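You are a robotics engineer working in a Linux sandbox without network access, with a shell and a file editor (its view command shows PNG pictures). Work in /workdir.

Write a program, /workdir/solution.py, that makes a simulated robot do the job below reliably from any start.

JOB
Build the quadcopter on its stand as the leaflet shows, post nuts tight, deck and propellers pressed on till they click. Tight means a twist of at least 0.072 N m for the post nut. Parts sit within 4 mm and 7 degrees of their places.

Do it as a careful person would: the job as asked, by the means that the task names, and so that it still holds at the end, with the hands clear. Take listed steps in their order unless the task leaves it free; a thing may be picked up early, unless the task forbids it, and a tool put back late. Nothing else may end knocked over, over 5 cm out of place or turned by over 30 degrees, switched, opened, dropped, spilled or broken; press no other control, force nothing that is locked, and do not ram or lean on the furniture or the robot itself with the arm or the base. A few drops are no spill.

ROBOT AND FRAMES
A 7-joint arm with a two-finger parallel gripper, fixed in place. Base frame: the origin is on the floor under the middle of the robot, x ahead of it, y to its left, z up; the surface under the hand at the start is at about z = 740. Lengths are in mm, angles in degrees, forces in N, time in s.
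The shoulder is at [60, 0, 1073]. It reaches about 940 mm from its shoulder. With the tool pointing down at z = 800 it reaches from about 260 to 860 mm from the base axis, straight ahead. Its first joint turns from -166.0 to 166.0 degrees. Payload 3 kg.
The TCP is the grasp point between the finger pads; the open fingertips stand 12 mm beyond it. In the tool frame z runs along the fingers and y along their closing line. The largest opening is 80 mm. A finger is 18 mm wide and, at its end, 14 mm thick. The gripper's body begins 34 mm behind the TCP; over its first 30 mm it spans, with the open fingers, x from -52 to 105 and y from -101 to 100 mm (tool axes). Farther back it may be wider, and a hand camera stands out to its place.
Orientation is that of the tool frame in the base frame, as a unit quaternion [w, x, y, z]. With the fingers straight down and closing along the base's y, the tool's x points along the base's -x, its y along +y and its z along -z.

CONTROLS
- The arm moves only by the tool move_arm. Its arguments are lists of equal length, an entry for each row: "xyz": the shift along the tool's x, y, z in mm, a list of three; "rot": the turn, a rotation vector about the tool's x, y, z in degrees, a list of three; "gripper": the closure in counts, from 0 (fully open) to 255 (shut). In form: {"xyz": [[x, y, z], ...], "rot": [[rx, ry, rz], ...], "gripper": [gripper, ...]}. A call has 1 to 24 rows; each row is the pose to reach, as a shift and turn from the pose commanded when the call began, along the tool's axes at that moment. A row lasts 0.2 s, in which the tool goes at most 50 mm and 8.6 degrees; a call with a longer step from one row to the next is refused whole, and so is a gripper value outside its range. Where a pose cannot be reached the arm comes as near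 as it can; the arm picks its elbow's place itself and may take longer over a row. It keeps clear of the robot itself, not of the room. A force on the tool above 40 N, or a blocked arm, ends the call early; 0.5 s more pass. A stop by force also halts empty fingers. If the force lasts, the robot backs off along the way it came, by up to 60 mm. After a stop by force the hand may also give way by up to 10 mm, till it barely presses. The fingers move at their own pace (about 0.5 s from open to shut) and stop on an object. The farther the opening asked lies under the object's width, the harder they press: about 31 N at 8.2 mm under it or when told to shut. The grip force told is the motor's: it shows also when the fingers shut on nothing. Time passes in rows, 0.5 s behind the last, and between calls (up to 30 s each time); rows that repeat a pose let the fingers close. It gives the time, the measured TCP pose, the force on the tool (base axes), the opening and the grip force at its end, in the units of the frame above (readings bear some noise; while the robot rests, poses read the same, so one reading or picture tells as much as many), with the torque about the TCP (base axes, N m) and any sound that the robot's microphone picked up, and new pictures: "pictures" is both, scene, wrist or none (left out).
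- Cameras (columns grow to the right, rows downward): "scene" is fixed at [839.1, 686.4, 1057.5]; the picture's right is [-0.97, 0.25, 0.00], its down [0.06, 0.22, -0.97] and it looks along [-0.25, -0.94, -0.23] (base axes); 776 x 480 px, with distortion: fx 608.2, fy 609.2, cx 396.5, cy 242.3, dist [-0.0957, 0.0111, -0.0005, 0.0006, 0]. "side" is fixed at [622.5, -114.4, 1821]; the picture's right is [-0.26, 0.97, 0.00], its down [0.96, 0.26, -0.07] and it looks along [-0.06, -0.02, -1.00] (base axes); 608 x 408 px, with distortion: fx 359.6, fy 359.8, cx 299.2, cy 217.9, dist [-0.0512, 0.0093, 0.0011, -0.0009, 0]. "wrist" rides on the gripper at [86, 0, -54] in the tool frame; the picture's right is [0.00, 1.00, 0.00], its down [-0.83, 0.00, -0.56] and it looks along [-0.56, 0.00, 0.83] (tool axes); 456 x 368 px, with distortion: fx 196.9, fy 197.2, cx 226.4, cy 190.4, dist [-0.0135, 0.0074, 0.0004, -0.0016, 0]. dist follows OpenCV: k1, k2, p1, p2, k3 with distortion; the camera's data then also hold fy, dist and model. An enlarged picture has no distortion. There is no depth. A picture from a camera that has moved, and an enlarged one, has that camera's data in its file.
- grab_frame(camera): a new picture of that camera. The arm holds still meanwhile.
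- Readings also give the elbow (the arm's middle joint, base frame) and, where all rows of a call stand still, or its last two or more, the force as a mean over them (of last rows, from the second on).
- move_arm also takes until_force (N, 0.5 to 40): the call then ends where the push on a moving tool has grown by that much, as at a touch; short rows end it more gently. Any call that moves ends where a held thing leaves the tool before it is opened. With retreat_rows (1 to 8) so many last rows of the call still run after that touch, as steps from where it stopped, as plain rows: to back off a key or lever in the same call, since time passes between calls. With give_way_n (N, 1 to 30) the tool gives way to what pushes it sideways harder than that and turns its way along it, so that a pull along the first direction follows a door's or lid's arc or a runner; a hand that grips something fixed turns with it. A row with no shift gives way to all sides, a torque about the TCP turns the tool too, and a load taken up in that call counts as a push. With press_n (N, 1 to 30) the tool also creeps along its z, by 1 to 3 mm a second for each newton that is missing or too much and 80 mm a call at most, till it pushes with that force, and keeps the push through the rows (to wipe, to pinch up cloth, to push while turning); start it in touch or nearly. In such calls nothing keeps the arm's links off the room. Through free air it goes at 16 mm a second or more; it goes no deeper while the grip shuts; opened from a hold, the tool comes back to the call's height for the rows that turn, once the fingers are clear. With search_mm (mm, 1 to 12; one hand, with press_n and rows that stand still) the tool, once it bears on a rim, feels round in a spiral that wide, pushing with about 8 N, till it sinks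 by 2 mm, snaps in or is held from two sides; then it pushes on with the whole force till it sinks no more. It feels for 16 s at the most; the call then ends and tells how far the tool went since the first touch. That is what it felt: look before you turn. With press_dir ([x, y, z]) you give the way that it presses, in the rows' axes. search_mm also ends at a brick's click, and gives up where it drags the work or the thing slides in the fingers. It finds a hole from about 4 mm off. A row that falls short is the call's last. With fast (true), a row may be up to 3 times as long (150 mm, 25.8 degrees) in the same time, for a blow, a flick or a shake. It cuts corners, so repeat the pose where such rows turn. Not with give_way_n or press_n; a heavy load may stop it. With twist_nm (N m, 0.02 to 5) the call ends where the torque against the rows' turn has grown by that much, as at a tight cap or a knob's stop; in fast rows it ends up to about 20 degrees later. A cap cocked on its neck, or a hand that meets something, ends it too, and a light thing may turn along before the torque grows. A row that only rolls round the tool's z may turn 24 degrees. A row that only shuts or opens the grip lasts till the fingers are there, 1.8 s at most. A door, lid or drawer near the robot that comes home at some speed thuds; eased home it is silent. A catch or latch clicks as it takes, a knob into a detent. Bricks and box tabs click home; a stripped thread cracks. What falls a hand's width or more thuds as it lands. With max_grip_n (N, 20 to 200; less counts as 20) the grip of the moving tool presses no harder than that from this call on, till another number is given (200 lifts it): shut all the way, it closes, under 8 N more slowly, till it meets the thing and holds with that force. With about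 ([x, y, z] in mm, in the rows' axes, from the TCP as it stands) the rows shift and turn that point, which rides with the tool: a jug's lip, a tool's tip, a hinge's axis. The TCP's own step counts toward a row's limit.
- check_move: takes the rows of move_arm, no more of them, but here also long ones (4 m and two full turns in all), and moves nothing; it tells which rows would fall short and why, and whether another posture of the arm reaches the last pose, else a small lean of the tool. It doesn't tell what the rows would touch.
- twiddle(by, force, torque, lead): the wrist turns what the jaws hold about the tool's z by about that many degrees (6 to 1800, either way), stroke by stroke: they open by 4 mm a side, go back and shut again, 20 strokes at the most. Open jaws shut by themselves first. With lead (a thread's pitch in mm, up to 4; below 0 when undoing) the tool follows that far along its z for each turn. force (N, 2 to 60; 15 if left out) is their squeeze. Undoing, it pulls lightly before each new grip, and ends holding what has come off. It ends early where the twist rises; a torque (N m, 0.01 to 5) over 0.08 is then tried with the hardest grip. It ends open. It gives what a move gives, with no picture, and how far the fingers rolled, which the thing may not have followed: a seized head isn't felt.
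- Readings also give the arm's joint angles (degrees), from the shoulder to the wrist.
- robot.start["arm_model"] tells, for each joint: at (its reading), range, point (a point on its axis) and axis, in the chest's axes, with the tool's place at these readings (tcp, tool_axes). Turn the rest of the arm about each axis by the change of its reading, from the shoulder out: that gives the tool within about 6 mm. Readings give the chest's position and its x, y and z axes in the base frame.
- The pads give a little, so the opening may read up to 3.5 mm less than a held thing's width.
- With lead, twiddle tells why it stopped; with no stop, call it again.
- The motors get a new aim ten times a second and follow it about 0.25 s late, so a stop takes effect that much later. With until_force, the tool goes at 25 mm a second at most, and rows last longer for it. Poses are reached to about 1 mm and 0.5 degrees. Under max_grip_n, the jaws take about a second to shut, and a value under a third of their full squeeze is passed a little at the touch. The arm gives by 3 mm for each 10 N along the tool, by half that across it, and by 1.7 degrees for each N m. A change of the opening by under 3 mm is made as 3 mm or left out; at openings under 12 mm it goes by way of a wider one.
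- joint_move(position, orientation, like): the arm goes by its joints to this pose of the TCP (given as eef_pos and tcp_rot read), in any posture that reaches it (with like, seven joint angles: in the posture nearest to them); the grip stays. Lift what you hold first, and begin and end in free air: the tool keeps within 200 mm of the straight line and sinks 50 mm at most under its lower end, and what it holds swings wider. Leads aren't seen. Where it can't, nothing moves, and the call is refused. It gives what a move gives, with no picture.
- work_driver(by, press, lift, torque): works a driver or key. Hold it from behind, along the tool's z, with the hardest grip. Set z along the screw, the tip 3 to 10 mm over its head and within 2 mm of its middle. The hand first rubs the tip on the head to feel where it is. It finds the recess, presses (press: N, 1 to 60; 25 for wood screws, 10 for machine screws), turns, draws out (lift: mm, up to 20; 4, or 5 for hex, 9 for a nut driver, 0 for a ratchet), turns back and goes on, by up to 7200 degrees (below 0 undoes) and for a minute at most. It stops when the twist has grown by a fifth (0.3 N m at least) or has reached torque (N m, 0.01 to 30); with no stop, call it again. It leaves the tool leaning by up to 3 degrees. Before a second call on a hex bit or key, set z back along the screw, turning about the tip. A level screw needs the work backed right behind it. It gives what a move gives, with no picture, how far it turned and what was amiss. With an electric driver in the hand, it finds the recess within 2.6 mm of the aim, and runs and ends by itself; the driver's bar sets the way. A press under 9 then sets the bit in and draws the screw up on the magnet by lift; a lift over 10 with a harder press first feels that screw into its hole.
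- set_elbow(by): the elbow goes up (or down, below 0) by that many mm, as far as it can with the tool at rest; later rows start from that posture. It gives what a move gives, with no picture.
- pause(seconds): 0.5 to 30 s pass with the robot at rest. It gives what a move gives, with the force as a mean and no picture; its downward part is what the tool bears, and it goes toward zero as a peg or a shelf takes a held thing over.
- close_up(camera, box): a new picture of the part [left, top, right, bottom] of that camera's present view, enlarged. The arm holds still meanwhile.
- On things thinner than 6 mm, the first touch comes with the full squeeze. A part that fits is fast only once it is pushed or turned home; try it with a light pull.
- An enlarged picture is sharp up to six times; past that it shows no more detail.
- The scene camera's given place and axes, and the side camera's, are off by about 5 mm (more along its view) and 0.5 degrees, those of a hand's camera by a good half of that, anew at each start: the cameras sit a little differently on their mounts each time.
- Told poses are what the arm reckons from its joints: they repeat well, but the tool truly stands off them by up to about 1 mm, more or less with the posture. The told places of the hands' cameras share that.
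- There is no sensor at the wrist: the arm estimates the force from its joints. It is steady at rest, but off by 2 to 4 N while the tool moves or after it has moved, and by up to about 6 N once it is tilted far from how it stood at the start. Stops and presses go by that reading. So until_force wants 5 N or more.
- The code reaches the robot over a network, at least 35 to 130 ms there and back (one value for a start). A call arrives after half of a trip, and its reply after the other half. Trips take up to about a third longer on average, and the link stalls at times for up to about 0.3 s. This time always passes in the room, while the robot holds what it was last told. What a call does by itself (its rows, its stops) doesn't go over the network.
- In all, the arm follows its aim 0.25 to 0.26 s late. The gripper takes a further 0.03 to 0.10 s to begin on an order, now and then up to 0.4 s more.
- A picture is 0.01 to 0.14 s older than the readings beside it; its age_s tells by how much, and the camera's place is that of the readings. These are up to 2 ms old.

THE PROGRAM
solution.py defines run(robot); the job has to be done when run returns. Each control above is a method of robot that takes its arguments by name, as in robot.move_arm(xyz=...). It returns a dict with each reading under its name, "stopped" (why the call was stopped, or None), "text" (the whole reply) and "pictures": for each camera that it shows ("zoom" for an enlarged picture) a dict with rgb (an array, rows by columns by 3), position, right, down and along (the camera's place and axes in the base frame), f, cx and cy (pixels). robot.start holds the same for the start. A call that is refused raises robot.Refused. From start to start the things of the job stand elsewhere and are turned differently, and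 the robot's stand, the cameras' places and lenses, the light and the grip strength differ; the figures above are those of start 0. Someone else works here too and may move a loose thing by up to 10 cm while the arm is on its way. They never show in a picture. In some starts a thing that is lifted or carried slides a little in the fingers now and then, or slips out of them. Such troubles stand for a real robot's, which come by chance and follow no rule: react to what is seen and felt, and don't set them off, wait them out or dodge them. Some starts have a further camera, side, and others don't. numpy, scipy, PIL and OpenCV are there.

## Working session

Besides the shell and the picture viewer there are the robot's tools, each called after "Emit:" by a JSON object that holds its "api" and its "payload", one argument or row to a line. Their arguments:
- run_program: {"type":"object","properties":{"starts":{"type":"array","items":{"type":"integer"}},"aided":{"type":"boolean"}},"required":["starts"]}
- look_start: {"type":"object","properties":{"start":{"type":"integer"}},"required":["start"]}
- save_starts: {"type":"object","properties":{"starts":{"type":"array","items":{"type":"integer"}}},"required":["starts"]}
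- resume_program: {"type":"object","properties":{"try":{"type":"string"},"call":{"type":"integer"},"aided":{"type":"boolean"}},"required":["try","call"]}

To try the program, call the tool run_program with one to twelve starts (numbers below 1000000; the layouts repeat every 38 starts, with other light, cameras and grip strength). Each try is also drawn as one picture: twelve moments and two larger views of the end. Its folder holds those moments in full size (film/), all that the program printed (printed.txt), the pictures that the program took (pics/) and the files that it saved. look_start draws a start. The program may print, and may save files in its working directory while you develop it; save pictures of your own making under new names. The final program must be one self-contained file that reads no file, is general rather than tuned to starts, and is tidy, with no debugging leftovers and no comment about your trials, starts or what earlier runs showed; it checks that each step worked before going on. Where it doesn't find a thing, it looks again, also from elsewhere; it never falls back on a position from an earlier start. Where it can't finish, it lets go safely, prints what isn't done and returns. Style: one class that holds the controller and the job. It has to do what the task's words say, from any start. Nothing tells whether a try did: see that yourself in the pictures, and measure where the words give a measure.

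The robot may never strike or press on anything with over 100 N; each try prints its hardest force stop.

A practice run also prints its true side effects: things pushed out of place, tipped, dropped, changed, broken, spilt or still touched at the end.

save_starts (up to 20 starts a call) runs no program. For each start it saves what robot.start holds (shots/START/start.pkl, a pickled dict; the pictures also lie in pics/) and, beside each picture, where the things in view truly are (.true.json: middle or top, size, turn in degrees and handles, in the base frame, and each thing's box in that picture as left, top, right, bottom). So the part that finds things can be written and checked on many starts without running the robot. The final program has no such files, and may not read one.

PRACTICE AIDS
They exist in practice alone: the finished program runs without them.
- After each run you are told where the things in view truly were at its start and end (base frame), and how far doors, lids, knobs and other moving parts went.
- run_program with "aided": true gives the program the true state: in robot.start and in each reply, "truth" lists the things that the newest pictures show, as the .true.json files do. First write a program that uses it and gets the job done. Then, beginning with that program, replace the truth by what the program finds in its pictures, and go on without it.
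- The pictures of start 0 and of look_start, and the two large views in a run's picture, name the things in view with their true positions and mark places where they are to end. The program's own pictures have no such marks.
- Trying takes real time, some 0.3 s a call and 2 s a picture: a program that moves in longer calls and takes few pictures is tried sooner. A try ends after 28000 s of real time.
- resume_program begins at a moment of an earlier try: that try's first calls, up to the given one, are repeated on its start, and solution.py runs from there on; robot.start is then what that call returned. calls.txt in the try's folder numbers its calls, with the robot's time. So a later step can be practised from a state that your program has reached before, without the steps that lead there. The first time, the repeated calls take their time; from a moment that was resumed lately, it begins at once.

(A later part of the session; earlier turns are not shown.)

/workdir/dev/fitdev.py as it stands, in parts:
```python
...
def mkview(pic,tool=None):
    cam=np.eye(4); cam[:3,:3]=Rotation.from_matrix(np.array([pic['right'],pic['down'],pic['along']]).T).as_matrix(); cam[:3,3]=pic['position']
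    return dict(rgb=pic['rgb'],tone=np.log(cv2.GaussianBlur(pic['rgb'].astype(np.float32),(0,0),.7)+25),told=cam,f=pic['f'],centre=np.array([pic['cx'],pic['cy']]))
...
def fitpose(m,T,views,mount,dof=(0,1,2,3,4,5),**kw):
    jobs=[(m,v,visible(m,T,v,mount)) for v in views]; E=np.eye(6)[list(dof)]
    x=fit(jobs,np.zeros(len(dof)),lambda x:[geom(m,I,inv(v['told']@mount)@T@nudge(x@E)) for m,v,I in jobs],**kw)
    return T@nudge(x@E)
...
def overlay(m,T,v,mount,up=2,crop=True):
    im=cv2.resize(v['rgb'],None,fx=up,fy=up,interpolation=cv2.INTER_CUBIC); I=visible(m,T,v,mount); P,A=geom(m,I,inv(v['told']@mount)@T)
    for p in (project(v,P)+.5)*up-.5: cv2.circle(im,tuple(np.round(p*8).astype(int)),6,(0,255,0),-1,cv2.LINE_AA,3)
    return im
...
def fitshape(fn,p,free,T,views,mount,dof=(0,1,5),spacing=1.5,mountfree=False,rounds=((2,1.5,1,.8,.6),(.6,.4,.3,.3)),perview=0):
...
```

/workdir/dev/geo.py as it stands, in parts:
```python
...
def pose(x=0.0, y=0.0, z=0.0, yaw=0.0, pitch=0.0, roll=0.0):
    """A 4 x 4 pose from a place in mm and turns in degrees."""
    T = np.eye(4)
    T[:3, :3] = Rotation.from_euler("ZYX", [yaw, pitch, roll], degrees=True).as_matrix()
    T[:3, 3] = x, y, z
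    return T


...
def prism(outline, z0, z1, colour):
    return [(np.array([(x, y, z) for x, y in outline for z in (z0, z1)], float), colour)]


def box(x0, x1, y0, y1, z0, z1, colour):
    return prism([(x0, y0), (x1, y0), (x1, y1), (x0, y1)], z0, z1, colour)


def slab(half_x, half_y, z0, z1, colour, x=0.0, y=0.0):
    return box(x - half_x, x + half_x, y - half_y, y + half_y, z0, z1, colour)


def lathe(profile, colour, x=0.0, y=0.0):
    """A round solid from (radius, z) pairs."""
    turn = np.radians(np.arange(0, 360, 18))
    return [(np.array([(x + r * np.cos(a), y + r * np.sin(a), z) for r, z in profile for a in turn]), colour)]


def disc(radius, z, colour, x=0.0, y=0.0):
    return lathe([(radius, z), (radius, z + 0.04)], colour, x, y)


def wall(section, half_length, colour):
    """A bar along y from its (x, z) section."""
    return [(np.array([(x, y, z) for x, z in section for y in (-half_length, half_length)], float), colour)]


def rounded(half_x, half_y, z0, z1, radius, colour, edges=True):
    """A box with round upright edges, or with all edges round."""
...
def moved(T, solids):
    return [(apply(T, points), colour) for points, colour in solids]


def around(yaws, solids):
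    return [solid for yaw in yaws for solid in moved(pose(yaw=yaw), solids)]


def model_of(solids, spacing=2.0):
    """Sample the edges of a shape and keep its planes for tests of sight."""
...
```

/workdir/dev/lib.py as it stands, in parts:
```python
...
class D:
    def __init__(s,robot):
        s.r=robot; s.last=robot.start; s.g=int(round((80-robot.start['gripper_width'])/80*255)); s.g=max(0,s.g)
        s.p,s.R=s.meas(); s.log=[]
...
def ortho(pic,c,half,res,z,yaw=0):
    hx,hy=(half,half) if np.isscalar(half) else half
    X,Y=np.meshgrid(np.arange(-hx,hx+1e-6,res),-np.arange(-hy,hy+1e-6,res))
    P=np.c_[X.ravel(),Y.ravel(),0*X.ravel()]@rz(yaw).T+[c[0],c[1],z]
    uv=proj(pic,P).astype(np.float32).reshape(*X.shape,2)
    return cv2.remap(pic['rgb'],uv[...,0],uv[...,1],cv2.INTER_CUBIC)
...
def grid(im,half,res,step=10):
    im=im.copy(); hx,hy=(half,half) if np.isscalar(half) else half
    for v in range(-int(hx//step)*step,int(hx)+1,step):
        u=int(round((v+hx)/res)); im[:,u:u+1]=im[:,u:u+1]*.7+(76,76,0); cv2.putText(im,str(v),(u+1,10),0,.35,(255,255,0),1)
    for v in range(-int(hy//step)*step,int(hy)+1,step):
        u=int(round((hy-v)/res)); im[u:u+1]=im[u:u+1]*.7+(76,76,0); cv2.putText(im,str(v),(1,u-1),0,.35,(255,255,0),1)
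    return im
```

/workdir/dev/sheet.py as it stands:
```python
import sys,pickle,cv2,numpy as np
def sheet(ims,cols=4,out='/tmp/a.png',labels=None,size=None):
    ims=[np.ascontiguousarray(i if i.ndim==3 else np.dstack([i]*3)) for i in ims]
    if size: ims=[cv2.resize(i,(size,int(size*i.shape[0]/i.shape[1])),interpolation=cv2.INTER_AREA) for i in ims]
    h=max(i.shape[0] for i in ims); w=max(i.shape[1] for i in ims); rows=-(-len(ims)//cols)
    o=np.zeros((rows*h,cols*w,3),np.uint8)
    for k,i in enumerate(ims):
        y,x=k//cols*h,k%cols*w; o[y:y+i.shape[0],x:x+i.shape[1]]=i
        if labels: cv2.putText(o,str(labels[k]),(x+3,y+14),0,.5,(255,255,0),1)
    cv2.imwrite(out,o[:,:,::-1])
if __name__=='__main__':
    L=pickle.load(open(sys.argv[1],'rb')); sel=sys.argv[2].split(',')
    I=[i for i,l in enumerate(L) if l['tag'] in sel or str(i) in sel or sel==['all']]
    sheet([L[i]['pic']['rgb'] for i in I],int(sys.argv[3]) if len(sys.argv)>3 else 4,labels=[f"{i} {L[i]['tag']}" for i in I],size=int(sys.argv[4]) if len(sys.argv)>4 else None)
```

Emit:
{"api": "run_program", "payload": {
  "starts": [7]
}}

```text
start 7: the program ran to its end; ended at 133 s after 110 calls; force stops 1, the hardest at 40 N; side effects: none; picture: runs/006_start7/film.png
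truly, at the start (base frame, mm): frame plate middle [356.0, 478.0, 749.0], turned 111.0 degrees; red motor arm middle [568.0, 679.0, 755.0], turned -177.0 degrees; red motor arm middle [297.0, 627.0, 755.0], turned 94.0 degrees; black motor arm middle [380.0, 636.0, 755.0], turned -109.0 degrees; black motor arm middle [605.0, 542.0, 755.0], turned 72.0 degrees; power board middle [508.0, 157.0, 752.0], turned -92.0 degrees; autopilot board middle [513.0, 65.0, 753.0], turned 0.0 degrees; flight camera middle [619.0, 334.0, 751.0], turned -110.0 degrees; small battery middle [718.0, -22.0, 753.0], turned 69.0 degrees; post nut middle [323.0, 259.0, 747.0], turned -145.0 degrees; post nut middle [620.0, 52.0, 747.0], turned 171.0 degrees; post nut middle [601.0, 234.0, 747.0], turned -43.0 degrees; post nut middle [568.0, 323.0, 747.0], turned -73.0 degrees; battery deck middle [502.0, -27.0, 748.0], turned -174.0 degrees; orange propeller middle [570.0, 13.0, 747.0], turned -91.0 degrees; white propeller middle [358.0, -15.0, 747.0], turned 46.0 degrees
truly, at the end (base frame, mm): frame plate middle [356.0, 478.0, 749.0], turned 111.0 degrees; red motor arm middle [568.0, 679.0, 755.0], turned -177.0 degrees; red motor arm middle [297.0, 627.0, 755.0], turned 94.0 degrees; black motor arm middle [380.0, 636.0, 755.0], turned -109.0 degrees; black motor arm middle [605.0, 542.0, 755.0], turned 72.0 degrees; power board middle [508.0, 157.0, 752.0], turned -92.0 degrees; autopilot board middle [513.0, 65.0, 753.0], turned 0.0 degrees; flight camera middle [619.0, 334.0, 751.0], turned -110.0 degrees; small battery middle [718.0, -22.0, 753.0], turned 69.0 degrees; post nut middle [323.0, 259.0, 747.0], turned -145.0 degrees; post nut middle [620.0, 52.0, 747.0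], turned 171.0 degrees; post nut middle [601.0, 234.0, 747.0], turned -43.0 degrees; post nut middle [568.0, 323.0, 747.0], turned -73.0 degrees; battery deck middle [502.0, -27.0, 748.0], turned -174.0 degrees; orange propeller middle [573.0, 85.0, 747.0], turned -89.0 degrees; white propeller middle [358.0, -15.0, 747.0], turned 46.0 degrees
```

```bash
cd /workdir; grep -v "close_up" runs/006_start7/calls.txt | grep -v "joint_move$" | head; python3 - <<'EOF'
import sys; sys.path.insert(0,'dev')
from lib import *; from sheet import sheet
L=pickle.load(open('runs/006_start7/log.pkl','rb'))
for i,l in enumerate(L):
    if l['last']['stopped']: print(i,l['tag'],l['last']['text'][:400])
print(str([(i,l['tag']) for i,l in enumerate(L) if i==0 or l['tag']!=L[i-1]['tag']]).replace("'",'').replace(' ',''))
print([l['last']['gripper_width'] for l in L if l['tag']=='fing'])
I=[i for i,l in enumerate(L) if l['last']['stopped'] or l['tag']=='fing'][:8]
sheet([L[i]['pic']['rgb'] for i in I],4,labels=I)
EOF
```

```text
99 125.0 s move_arm
101 126.8 s move_arm
103 128.8 s move_arm
105 130.7 s move_arm
108 132.7 s move_arm
54 bat clock: 117.9
eef_pos: [650.2, 228.7, 801.2]
tcp_rot: [0.036, -0.386, 0.922, 0.014]
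wrist_force: [-1.1, 0.1, -0.5]
torque: [-0.34, -0.16, 0.03]
gripper_width: 80.1
grasp_force: 0.1
joint angles: [21.8, 36.1, -0.8, 111.0, 4.4, 28.8, -28.0]
elbow: [295.0, 93.0, 1280.0]
chest position: [0.1, -0.1, 1073.0]
chest axes: [[1.0, -0.0001, 0.0], [0.0001, 1.0, 0.0], [0.0, 0.0, 1.0]]
stops so far: 1, the harde
[(0,stand),(22,plate),(23,platec),(26,plate),(27,platec),(30,plate),(31,platec),(34,armr),(35,armrc),(38,armr),(39,armrc),(42,power),(44,auto),(47,deck),(49,prop),(51,nut),(52,cam),(54,bat),(56,fing)]
[80.1, 55.1, 29.9, 14.0, 14.0, 0.0, 0.0]
```

View /tmp/a.png

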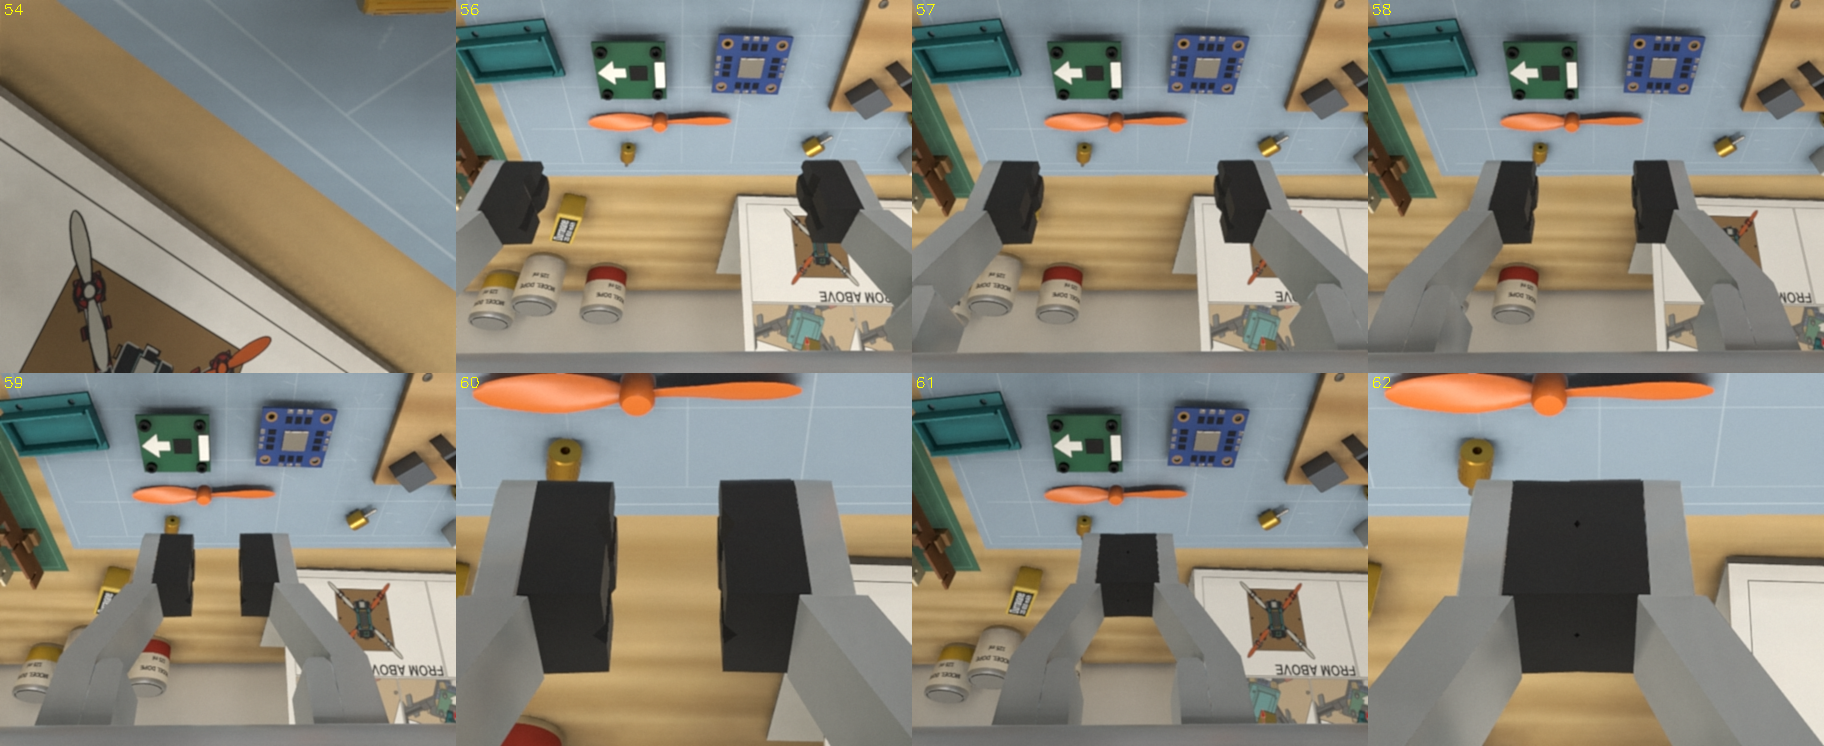

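```bash
cd /workdir; cat > dev/dims.py <<'EOF'
import sys; sys.path.insert(0,'/workdir/dev')
from fitdev import *
DIAGONALS=(45,135,225,315); CORNERS=[(1,1),(-1,1),(-1,-1),(1,-1)]
def guide(gap,half,z0,top,flare,rise,colour,th=3): return wall([(gap,z0),(gap+th,z0),(gap+th,top-rise),(gap,top-rise)],half,colour)+wall([(gap,top-rise),(gap+th,top-rise),(gap+th+flare,top),(gap+flare,top)],half,colour)
def stand(h,t,bx,by,bz,mr,mh,mz,gr,gg,gh,gz,eg,eh,ez,sx,sg,sh,fl,ri):
    s=slab(h,h,0,t,'wood')+slab(bx,by,t,bz,'wood')
    for yaw in DIAGONALS:
        c='red' if yaw in(45,315) else 'grey'
        s+=around([yaw],slab(mh,mh,t,mz,c,x=mr))
        s+=around([yaw],moved(pose(x=gr),around((90,270),guide(gg,gh,t,gz,fl,ri,c))))
    s+=around((0,180),guide(eg,eh,t,ez,fl,ri,'wood'))
    for x in(-sx,sx): s+=moved(pose(x=x),around((90,270),guide(sg,sh,t,ez,fl,ri,'wood')))
    return s
def plate(hx,hy,t,pp,pr,pz,pt,pc,ip,ir,iz,gx,gh,gz,ch,px,pg,pz2,fl,ri,th,hl):
    s=rounded(hx,hy,0,t,5,'black',False)+slab(gh,gh,t,gz,'green',x=gx)+slab(ch,ch,gz,gz+.6,'black',x=gx)
    for a,b in CORNERS: s+=lathe([(pr,t),(pr,pz-pc),(pt,pz)],'steel',a*pp,b*pp)+lathe([(ir,t),(ir,iz-1),(ir-.6,iz)],'black',a*ip,b*ip)
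    return s+moved(pose(x=px),around((0,90,180,270),guide(pg,hl,t,pz2,fl,ri,'teal',th)))
def arm(x0,hy,t,h1,r1,h2,r2,s0,s1,sy,sz,mx,pr,mr,mz,mt,sr,top):
    return box(x0,mx,-hy,hy,0,t,'black')+disc(r1,t,'hole',h1)+disc(r2,t,'hole',h2)+box(s0,s1,-sy,sy,0,sz,'red')+lathe([(pr,0),(pr,t)],'black',mx)+lathe([(mr,t+2),(mr,mz-1.5),(mt,mz)],'red',mx)+lathe([(sr,mz),(sr,top-1.5),(1,top)],'steel',mx)
def power(h,t,p,r1,r2,c,cz):
    s=slab(h,h,0,t,'blue')+slab(c,c,t,cz,'steel')
    for a,b in CORNERS: s+=disc(r1,t,'hole',a*p,b*p)+disc(r2,t,'brass',a*p,b*p)
    return s
def auto(h,t,p,r1,r2,gz,c,cx,cz,w0,w1,wy,wz,a0,a1,a2,ay,by):
    s=slab(h,h,0,t,'green')+slab(c,c,t,cz,'black',x=cx)+box(w0,w1,-wy,wy,t,wz,'white')+prism([(a0,0),(a1,ay),(a1,-ay)],t,t+.04,'white')+box(a2,a1,-by,by,t,t+.04,'white')
    for a,b in CORNERS: s+=disc(r1,gz,'hole',a*p,b*p)+lathe([(r2,t),(r2,gz)],'black',a*p,b*p)
    return s
def deck(hx,hy,t,p,r,gx,gy,top,fl,ri,th,lx,ly):
    s=slab(hx,hy,0,t,'teal')+around((0,180),guide(gx,ly,t,top,fl,ri,'teal',th))+around((90,270),guide(gy,lx,t,top,fl,ri,'teal',th))
    for a,b in CORNERS: s+=disc(r,t,'hole',a*p,b*p)
    return s
def nut(r,h,c,sr,top,tc,tr,br): return lathe([(r-c,0),(r,c),(r,h-c),(r-c,h)],'brass')+lathe([(sr,h),(sr,top-tc),(tr,top)],'steel')+moved(pose(roll=180),disc(br,0,'hole'))
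def cam(hx,hy,h,lr,lz,lx): return rounded(hx,hy,0,h,1.5,'white')+moved(pose(z=lz,pitch=90),lathe([(lr,hx),(lr,lx-1),(lr-1,lx)],'black'))
def bat(hx,hy,h,lx,ly): return rounded(hx,hy,0,h,2.5,'yellow')+slab(lx,ly,h,h+.04,'black')
def prop(r,h,rt,top): return lathe([(r,0),(r,h),(rt,top)],'white')
LA=pickle.load(open('/workdir/runs/004_start7/log.pkl','rb'))[:37]; LB=pickle.load(open('/workdir/runs/005_start7/log.pkl','rb')); LC=pickle.load(open('/workdir/runs/006_start7/log.pkl','rb'))
def views(tag,Ls=(LA,LB,LC)): return [mkview(l['pic']) for L in Ls for l in L if l['tag'].startswith(tag) and not l['last']['stopped']]
EOF
cat > /tmp/t.py <<'EOF'
import sys; sys.path.insert(0,'/workdir/dev')
from dims import *
T,mount,p=pickle.load(open('dev/c7b.pkl','rb'))
SV=views('stand'); p['t']=8; T[2,3]+=2.3
for k in 'bz mz gz ez'.split(): p[k]-=2.3
p,T,mount=fitshape(stand,p,' '.join(p),T,SV,mount,dof=range(6),spacing=3,mountfree=True,rounds=((3,2,2,1.5,1.5),(1.5,1,1,.7),(.6,.4,.3)))
p,T,mount=fitshape(stand,p,' '.join(p),T,SV,mount,dof=range(6),spacing=3,mountfree=True,rounds=((.6,.4,.3),),perview=5)
pickle.dump((T,mount,p),open('dev/c7c.pkl','wb'))
ims=[]
def do(fn,p,T,tag,dof=(0,1,2,5),fixed='',show=(0,-1)):
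    V=views(tag); m=model_of(fn(**p),1.5)
    T=fitpose(m,T,V,mount,dof,reaches=(3,3,2,2,1.5,1))
    p,T,_=fitshape(fn,p,' '.join(k for k in p if k not in fixed.split()),T,V,mount,dof=dof,perview=3,rounds=((2,1.5,1,1),(1,.8,.6),(.5,.3,.25)))
    m=model_of(fn(**p),1.2); ims.extend(overlay(m,T,V[i],mount,1.3) for i in show)
do(plate,dict(hx=62,hy=28,t=3,pp=20,pr=2,pz=19,pt=1.2,pc=1.5,ip=10,ir=1.5,iz=8,gx=-45,gh=10,gz=4,ch=4.5,px=47,pg=10.2,pz2=13,fl=2,ri=3.5,th=2,hl=12),pose(356,478,739,21),'plate',show=(5,-2,-7))
do(arm,dict(x0=9,hy=7,t=5,h1=14.1,r1=2,h2=28.3,r2=2.4,s0=52,s1=65,sy=7.5,sz=7,mx=114,pr=14,mr=14,mz=22,mt=12.5,sr=2,top=31),pose(297,627,739,94)@pose(x=-68.5),'armr',show=(1,-3,-1))
do(power,dict(h=27,t=1.6,p=20,r1=2.5,r2=4.3,c=9,cz=4),pose(508,157,749,-92),'power',show=(-1,))
do(auto,dict(h=27,t=1.6,p=20,r1=2.4,r2=4.5,gz=5,c=7,cx=-6,cz=3,w0=-26,w1=-19,wy=12,wz=6,a0=25,a1=13,a2=4,ay=11,by=4),pose(513,65,749,-90),'auto',show=(-2,))
do(deck,dict(hx=34,hy=26,t=3,p=20,r=2.4,gx=30.5,gy=13.6,top=16,fl=2,ri=3.5,th=2,lx=32,ly=15),pose(502,-27,739,96),'deck',show=(-2,-1))
sheet(ims,3)
EOF
time python3 /tmp/t.py
```

```text
inl 0.81 rms 0.177 n 46313
stand {'h': 101.63, 't': 7.05, 'bx': 57.79, 'by': 16.76, 'bz': 18.99, 'mr': 113.23, 'mh': 11.7, 'mz': 22.06, 'gr': 83.95, 'gg': 7.88, 'gh': 4.88, 'gz': 28.53, 'eg': 62.41, 'eh': 7.9, 'ez': 26.03, 'sx': 52.02, 'sg': 28.65, 'sh': 4.93, 'fl': 1.93, 'ri': 2.97} [457.77, 336.16, 739.7, -179.98, -0.05, -0.08] [ 2.16 -2.68  1.71 -0.08  0.32  0.02]
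inl 0.84 rms 0.151 n 46298
stand {'h': 101.63, 't': 6.8, 'bx': 57.77, 'by': 16.75, 'bz': 18.72, 'mr': 113.19, 'mh': 11.7, 'mz': 21.91, 'gr': 83.93, 'gg': 7.85, 'gh': 4.85, 'gz': 28.37, 'eg': 62.42, 'eh': 7.88, 'ez': 25.8, 'sx': 52.0, 'sg': 28.64, 'sh': 4.88, 'fl': 1.95, 'ri': 2.89} [457.85, 336.13, 739.79, -179.98, -0.1, -0.09] [ 1.99 -2.66  1.86 -0.07  0.34  0.03]
inl 0.76 rms 0.078 n 17186
plate {'hx': 61.84, 'hy': 27.9, 't': 2.31, 'pp': 19.95, 'pr': 2.05, 'pz': 18.52, 'pt': 1.1, 'pc': 1.2, 'ip': 9.98, 'ir': 1.43, 'iz': 7.16, 'gx': -46.03, 'gh': 9.93, 'gz': 3.75, 'ch': 5.93, 'px': 46.2, 'pg': 9.81, 'pz2': 11.94, 'fl': 1.89, 'ri': 4.06, 'th': 1.8, 'hl': 11.67} [356.09, 478.72, 739.83, 21.1, 0.0, 0.0] 
inl 0.76 rms 0.075 n 6393
arm {'x0': 9.08, 'hy': 6.95, 't': 4.04, 'h1': 14.31, 'r1': 1.93, 'h2': 28.55, 'r2': 2.33, 's0': 51.53, 's1': 65.46, 'sy': 7.1, 'sz': 6.02, 'mx': 113.47, 'pr': 13.97, 'mr': 13.6, 'mz': 21.7, 'mt': 12.34, 'sr': 1.95, 'top': 30.66} [301.59, 559.48, 739.63, 93.58, 0.0, 0.0] 
inl 0.89 rms 0.053 n 2182
power {'h': 26.94, 't': 0.07, 'p': 19.99, 'r1': 2.39, 'r2': 4.29, 'c': 9.01, 'cz': 1.8} [507.51, 157.46, 752.08, -92.41, 0.0, 0.0] 
inl 0.86 rms 0.053 n 3947
auto {'h': 26.87, 't': 0.46, 'p': 19.98, 'r1': 2.38, 'r2': 4.57, 'gz': 4.19, 'c': 6.95, 'cx': -6.01, 'cz': 1.44, 'w0': -25.98, 'w1': -18.96, 'wy': 12.04, 'wz': 3.56, 'a0': 25.25, 'a1': 12.8, 'a2': 3.82, 'ay': 11.43, 'by': 4.18} [513.03, 65.96, 752.02, -89.98, 0.0, 0.0] 
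inl 0.82 rms 0.052 n 5968
deck {'hx': 33.73, 'hy': 25.94, 't': 3.52, 'p': 20.02, 'r': 2.64, 'gx': 30.18, 'gy': 13.54, 'top': 15.55, 'fl': 1.89, 'ri': 3.23, 'th': 1.35, 'lx': 31.51, 'ly': 16.43} [501.67, -26.15, 739.47, 96.36, 0.0, 0.0] 
real	0m13.738s
user	0m18.902s
sys	0m0.848s
```

View /tmp/a.png

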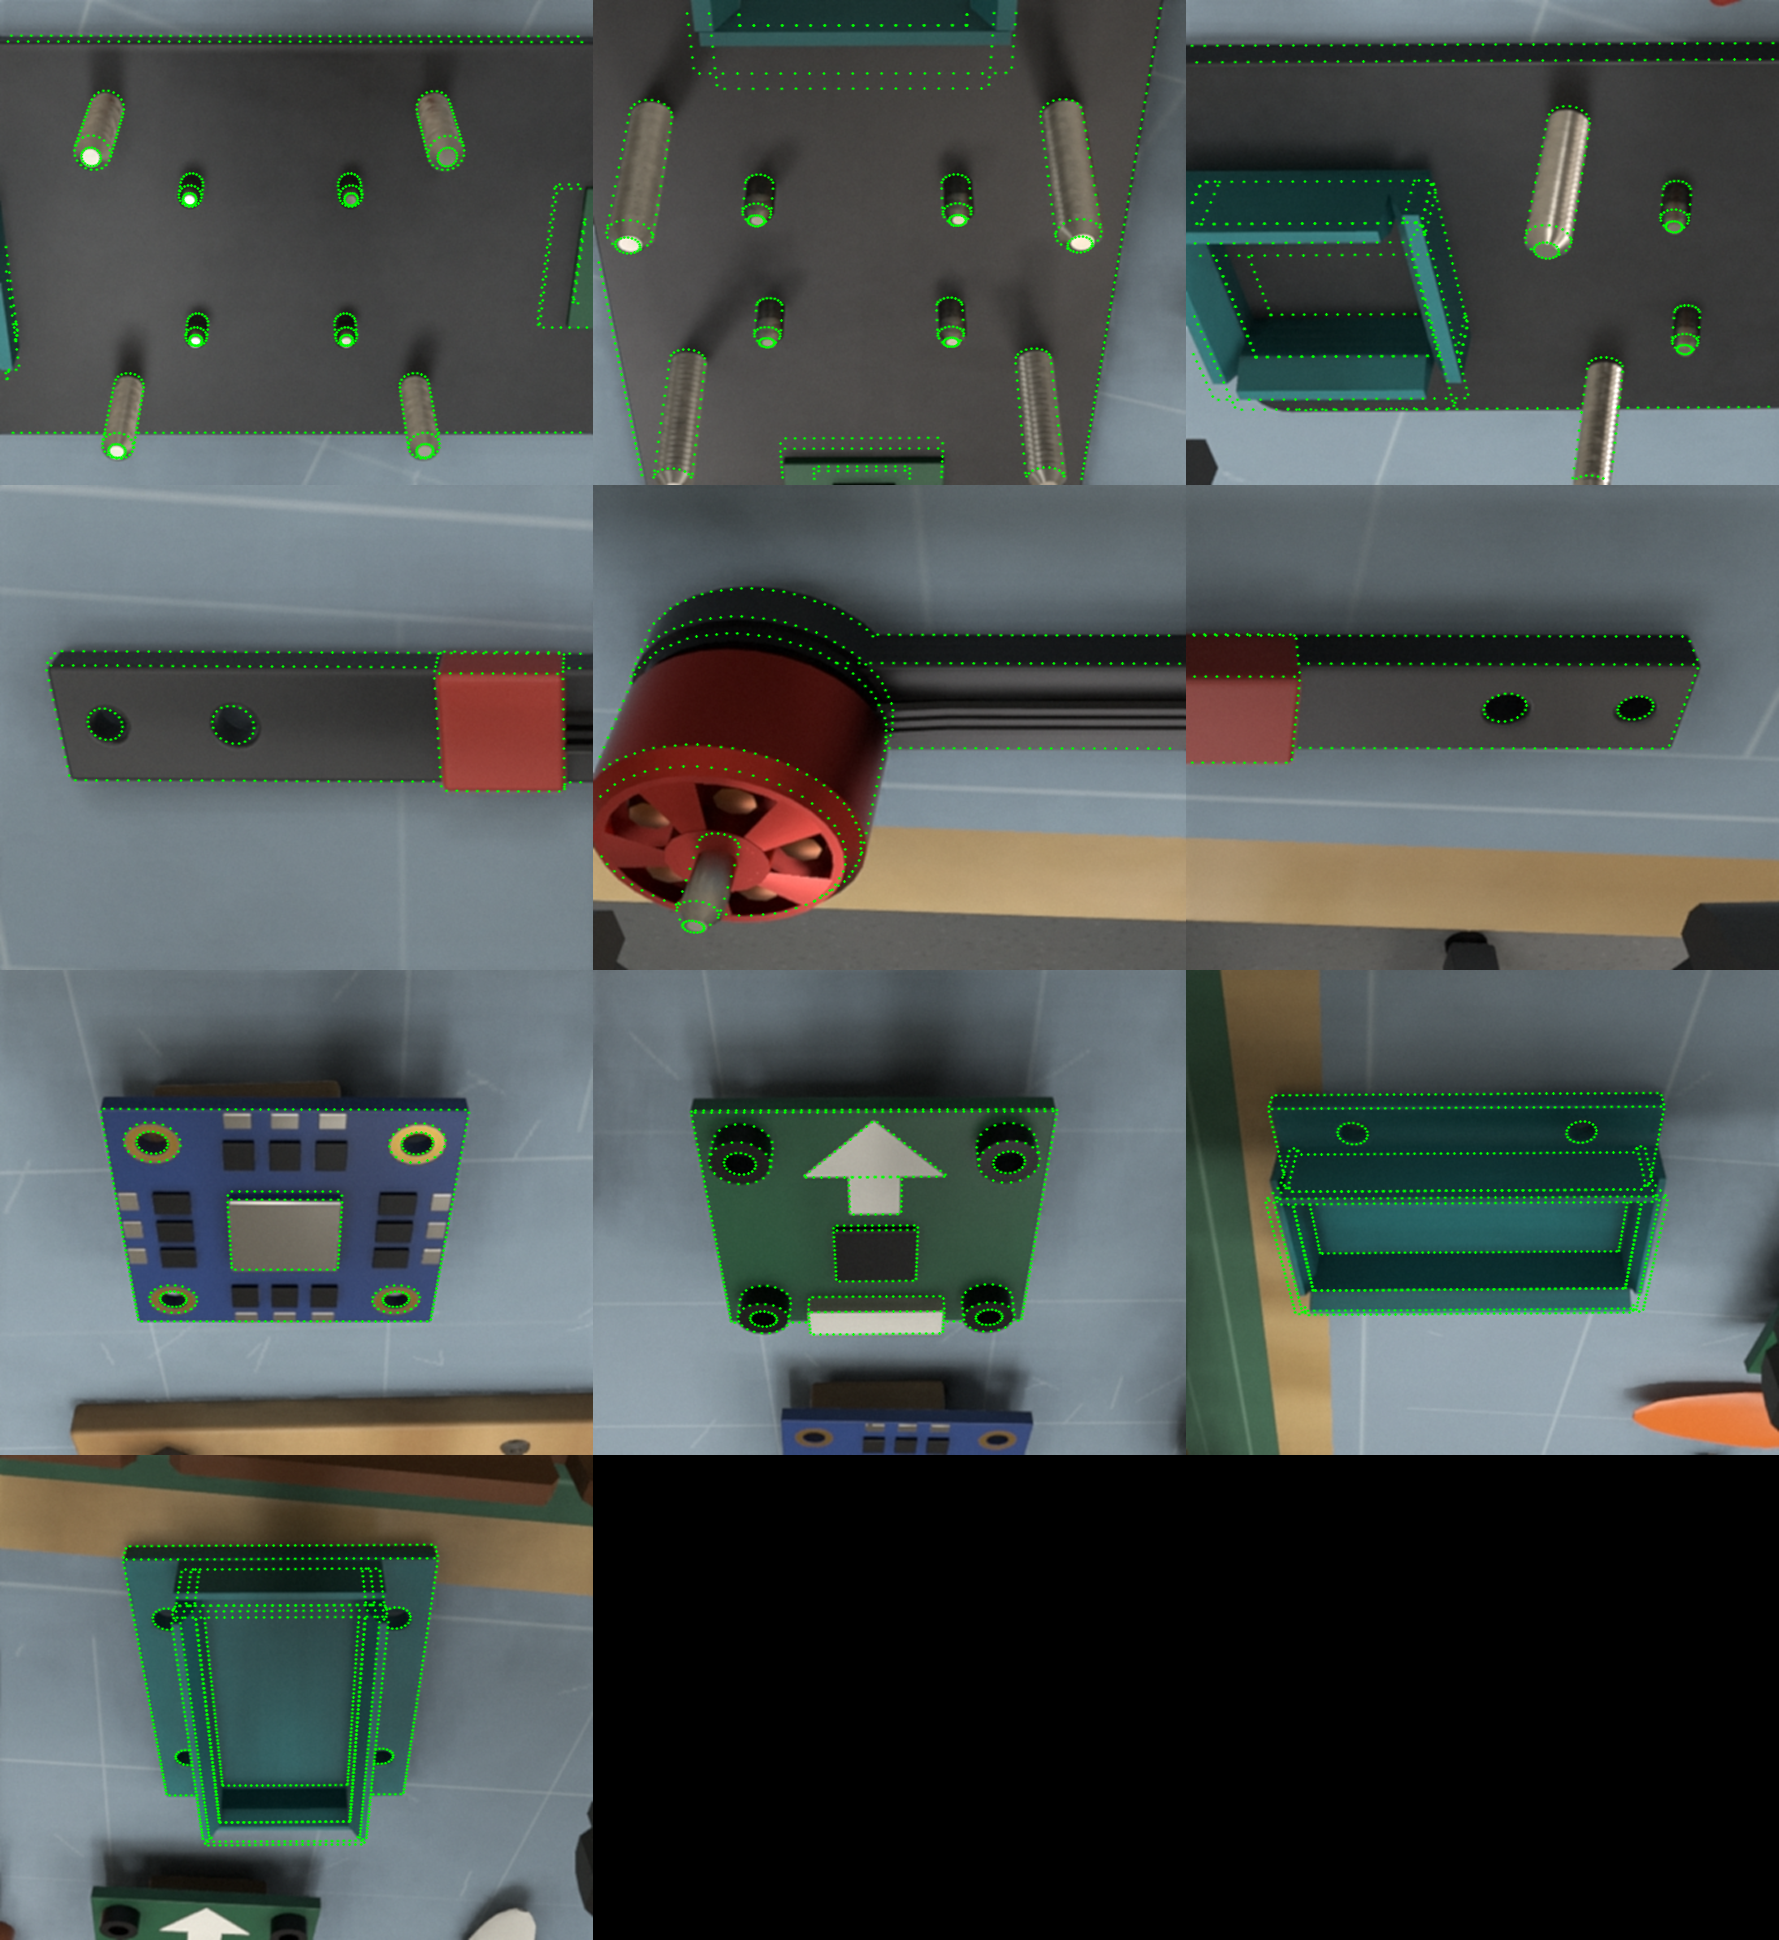

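```bash
cd /workdir; cat > /tmp/t.py <<'EOF'
import sys; sys.path.insert(0,'/workdir/dev')
from dims import *
T,mount,p=pickle.load(open('dev/c7c.pkl','rb'))
ims=[]
def do(fn,p,T,tag,dof=(0,1,2,5),fixed='',show=(0,-1),V=None,first=(3,3,2,2,1.5,1)):
    V=V or views(tag); m=model_of(fn(**p),1.5)
    T=fitpose(m,T,V,mount,dof,reaches=first)
    p,T,_=fitshape(fn,p,' '.join(k for k in p if k not in fixed.split()),T,V,mount,dof=dof,perview=3,rounds=((1.5,1,1),(1,.8,.6),(.5,.3,.25)))
    m=model_of(fn(**p),1.2); ims.extend(overlay(m,T,V[i],mount,1) for i in show)
do(plate,dict(hx=62,hy=28,t=2.5,pp=20,pr=2,pz=18.5,pt=1.1,pc=1.2,ip=10,ir=1.5,iz=7.2,gx=-48,gh=10,gz=4,ch=4.5,px=48,pg=9.9,pz2=13,fl=2,ri=3,th=1.8,hl=11),pose(356.1,478.7,739.8,21.1),'plate',show=(-2,-7),first=(1,))
do(power,dict(h=27,t=3,p=20,r1=2.4,r2=4.3,c=9,cz=4.8),pose(507.5,157.5,749.3,-92.4),'power',show=(),first=(.5,))
do(auto,dict(h=27,t=3,p=20,r1=2.4,r2=4.5,gz=6.7,c=7,cx=-6,cz=4,w0=-26,w1=-19,wy=12,wz=6,a0=25.25,a1=12.8,a2=3.8,ay=11.4,by=4.2),pose(513,66,749.5,-90),'auto',show=(),first=(.5,))
do(nut,dict(r=7,h=16,c=.8,sr=1.8,top=28,tc=1.5,tr=.8,br=2.2),pose(323,259.5,746.7,125,90)@pose(z=-14),'nut',dof=(0,1,2,3),show=(0,1))
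do(cam,dict(hx=9.5,hy=9.5,h=22,lr=6.5,lz=14,lx=18.5),pose(619,334.5,739.7,160)@pose(x=-4.5),'cam',show=(1,-2))
do(bat,dict(hx=30,hy=13,h=26,lx=26,ly=9.5),pose(718,-21.5,739.7,-21),'bat',show=(0,-1))
V=views('prop')
do(prop,dict(r=7,h=9,rt=5.5,top=14),pose(429,104,739.7,0),'prop',dof=(0,1),show=(2,-1,-2,6))
sheet(ims,4)
EOF
time python3 /tmp/t.py
```

```text
inl 0.76 rms 0.073 n 15827
plate {'hx': 61.81, 'hy': 27.91, 't': 2.28, 'pp': 19.95, 'pr': 2.05, 'pz': 18.52, 'pt': 1.09, 'pc': 1.21, 'ip': 9.98, 'ir': 1.43, 'iz': 7.15, 'gx': -47.91, 'gh': 9.94, 'gz': 3.81, 'ch': 4.02, 'px': 48.53, 'pg': 9.68, 'pz2': 10.53, 'fl': 1.97, 'ri': 1.05, 'th': 2.01, 'hl': 10.77} [356.06, 478.71, 739.85, 21.1, 0.0, 0.0] 
inl 0.89 rms 0.054 n 2382
power {'h': 26.93, 't': 2.77, 'p': 19.98, 'r1': 2.39, 'r2': 4.29, 'c': 9.01, 'cz': 4.55} [507.53, 157.45, 749.41, -92.42, 0.0, 0.0] 
inl 0.86 rms 0.052 n 3903
auto {'h': 26.88, 't': 3.06, 'p': 19.98, 'r1': 2.39, 'r2': 4.57, 'gz': 6.79, 'c': 6.96, 'cx': -6.03, 'cz': 4.01, 'w0': -25.98, 'w1': -18.95, 'wy': 12.03, 'wz': 6.17, 'a0': 25.25, 'a1': 12.8, 'a2': 3.81, 'ay': 11.43, 'by': 4.17} [513.04, 65.96, 749.43, -89.98, 0.0, 0.0] 
inl 0.82 rms 0.036 n 573
nut {'r': 7.04, 'h': 15.61, 'c': -0.01, 'sr': 2.34, 'top': 28.0, 'tc': 1.49, 'tr': 0.79, 'br': 2.2} [331.83, 247.18, 745.32, 125.66, 90.0, 0.0] 
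inl 0.9 rms 0.03 n 652
cam {'hx': 9.58, 'hy': 9.56, 'h': 21.38, 'lr': 6.36, 'lz': 13.97, 'lx': 18.45} [623.37, 333.77, 739.78, 159.69, 0.0, 0.0] 
inl 0.9 rms 0.035 n 944
bat {'hx': 29.63, 'hy': 13.1, 'h': 25.7, 'lx': 25.88, 'ly': 9.87} [718.3, -21.48, 739.56, -21.44, 0.0, 0.0] 
inl 0.57 rms 0.099 n 386
prop {'r': 5.85, 'h': 8.85, 'rt': 5.65, 'top': 13.44} [431.8, 100.33, 739.7, 0.0, 0.0, 0.0] /tmp/t.py:8: UserWarning: Gimbal lock detected. Setting third angle to zero since it is not possible to uniquely determine all angles.
  p,T,_=fitshape(fn,p,' '.join(k for k in p if k not in fixed.split()),T,V,mount,dof=dof,perview=3,rounds=((1.5,1,1),(1,.8,.6),(.5,.3,.25)))

real	0m4.632s
user	0m6.380s
sys	0m0.252s
```

View /tmp/a.png

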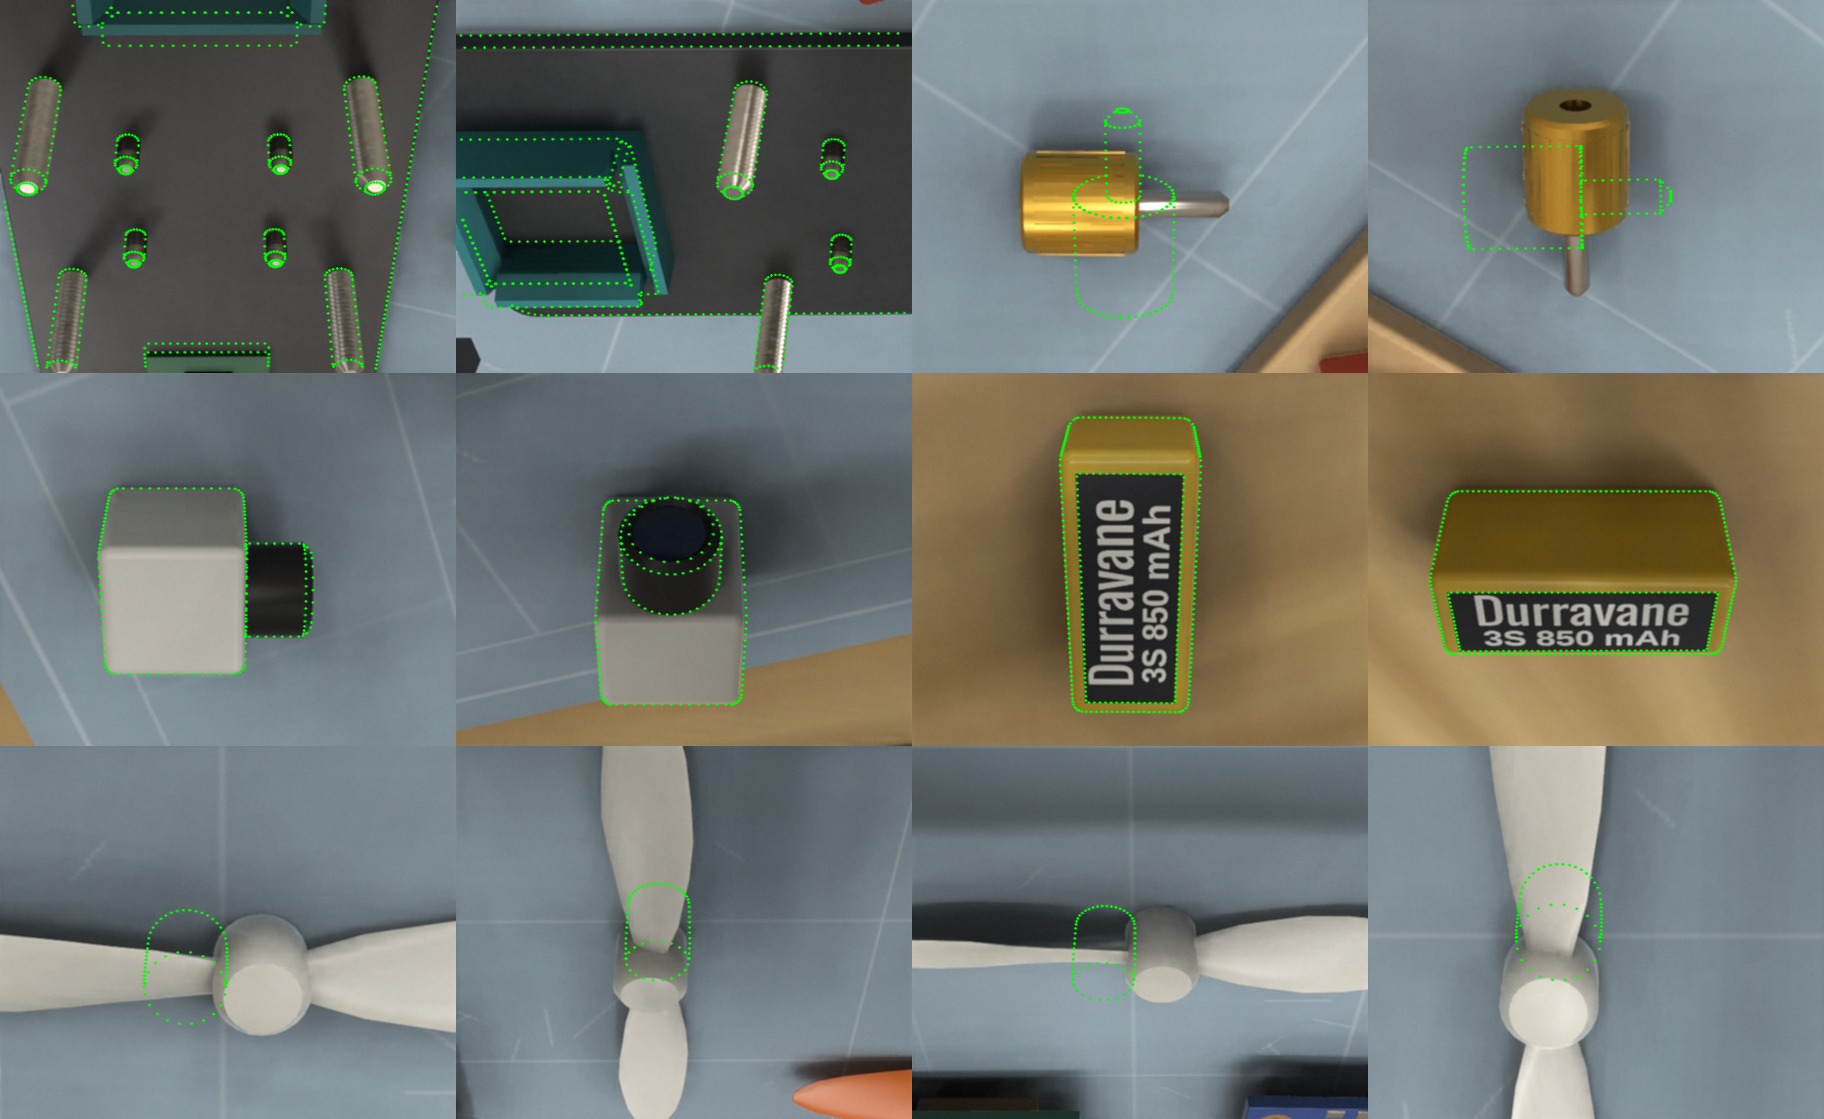

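```bash
cd /workdir; cat > /tmp/t.py <<'EOF'
import sys,warnings; sys.path.insert(0,'/workdir/dev'); warnings.simplefilter('ignore')
from dims import *
T,mount,p=pickle.load(open('dev/c7c.pkl','rb'))
ims=[]
def do(fn,p,T,tag,dof=(0,1,2,5),fixed='',show=(0,-1),V=None,first=(3,3,2,2,1.5,1)):
    V=V or views(tag); m=model_of(fn(**p),1.5)
    if dof: T=fitpose(m,T,V,mount,dof,reaches=first)
    p,T,_=fitshape(fn,p,' '.join(k for k in p if k not in fixed.split()),T,V,mount,dof=dof,perview=3 if dof else 0,rounds=((1.5,1,1),(1,.8,.6),(.5,.3,.25)))
    m=model_of(fn(**p),1.2); ims.extend(overlay(m,T,V[i],mount,1) for i in show); return T
def pocket(px,pg,pz2,fl,ri,th,hl,gx,gz,ch): return slab(100,100,0,2.4,'k')+moved(pose(x=px),around((0,90,180,270),guide(pg,hl,2.4,pz2,fl,ri,'teal',th)))+slab(10,10,2.4,gz,'green',x=gx)+slab(ch,ch,gz,gz+.6,'black',x=gx)
for px in (46.5,47.5):
    do(pocket,dict(px=px,pg=10.1,pz2=13.5,fl=2,ri=3,th=1.8,hl=11.5,gx=-49,gz=4,ch=4.5),pose(356.06,478.71,739.85,21.1),'plate',dof=(),show=(-2,-7))
do(nut,dict(r=7,h=16,c=.8,sr=1.8,top=28,tc=1.5,tr=.8,br=2.2),pose(323,259.5,746.7,-145,90)@pose(z=-14) if 0 else pose(323,259.5,746.7,35,90)@pose(z=-14),'nut',dof=(0,1,2,3),show=(0,1))
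V=views('prop')
T=do(prop,dict(r=6.5,h=9,rt=5.3,top=14),pose(431,111,739.7,0),'prop',dof=(0,1),show=(2,-1,-2,6))
from lib import ortho,grid
def orth(l,T,z):
    v=mkview(l['pic']); C=v['told']@mount; return grid(ortho(l['pic']|dict(position=C[:3,3],right=C[:3,0],down=C[:3,1],along=C[:3,2]),T[:2,3],(68,15),.15,z,90),(68,15),.15)
o=np.vstack([orth(LB[i],T,747) for i in (47,39)])[:373]
ims+= [o[:,:456],o[:,456:]]
sheet(ims,4)
EOF
time python3 /tmp/t.py
```

```text
inl 0.63 rms 0.111 n 6184
pocket {'px': 46.21, 'pg': 9.71, 'pz2': 11.57, 'fl': 1.93, 'ri': 1.0, 'th': 1.96, 'hl': 11.78, 'gx': -50.23, 'gz': 3.83, 'ch': 4.04} [356.06, 478.71, 739.85, 21.1, 0.0, 0.0] 
inl 0.63 rms 0.106 n 5883
pocket {'px': 48.24, 'pg': 9.65, 'pz2': 10.66, 'fl': 2.14, 'ri': 1.25, 'th': 1.83, 'hl': 11.35, 'gx': -50.23, 'gz': 3.83, 'ch': 4.04} [356.06, 478.71, 739.85, 21.1, 0.0, 0.0] 
inl 0.8 rms 0.036 n 541
nut {'r': 7.01, 'h': 15.87, 'c': 0.52, 'sr': 1.89, 'top': 28.41, 'tc': 1.16, 'tr': 0.79, 'br': 2.01} [311.81, 251.5, 746.36, 35.06, 90.0, 0.0] 
inl 0.83 rms 0.06 n 530
prop {'r': 7.07, 'h': 11.17, 'rt': 5.7, 'top': 13.19} [433.43, 111.25, 739.7, 0.0, 0.0, 0.0] 
real	0m1.708s
user	0m1.905s
sys	0m0.124s
```

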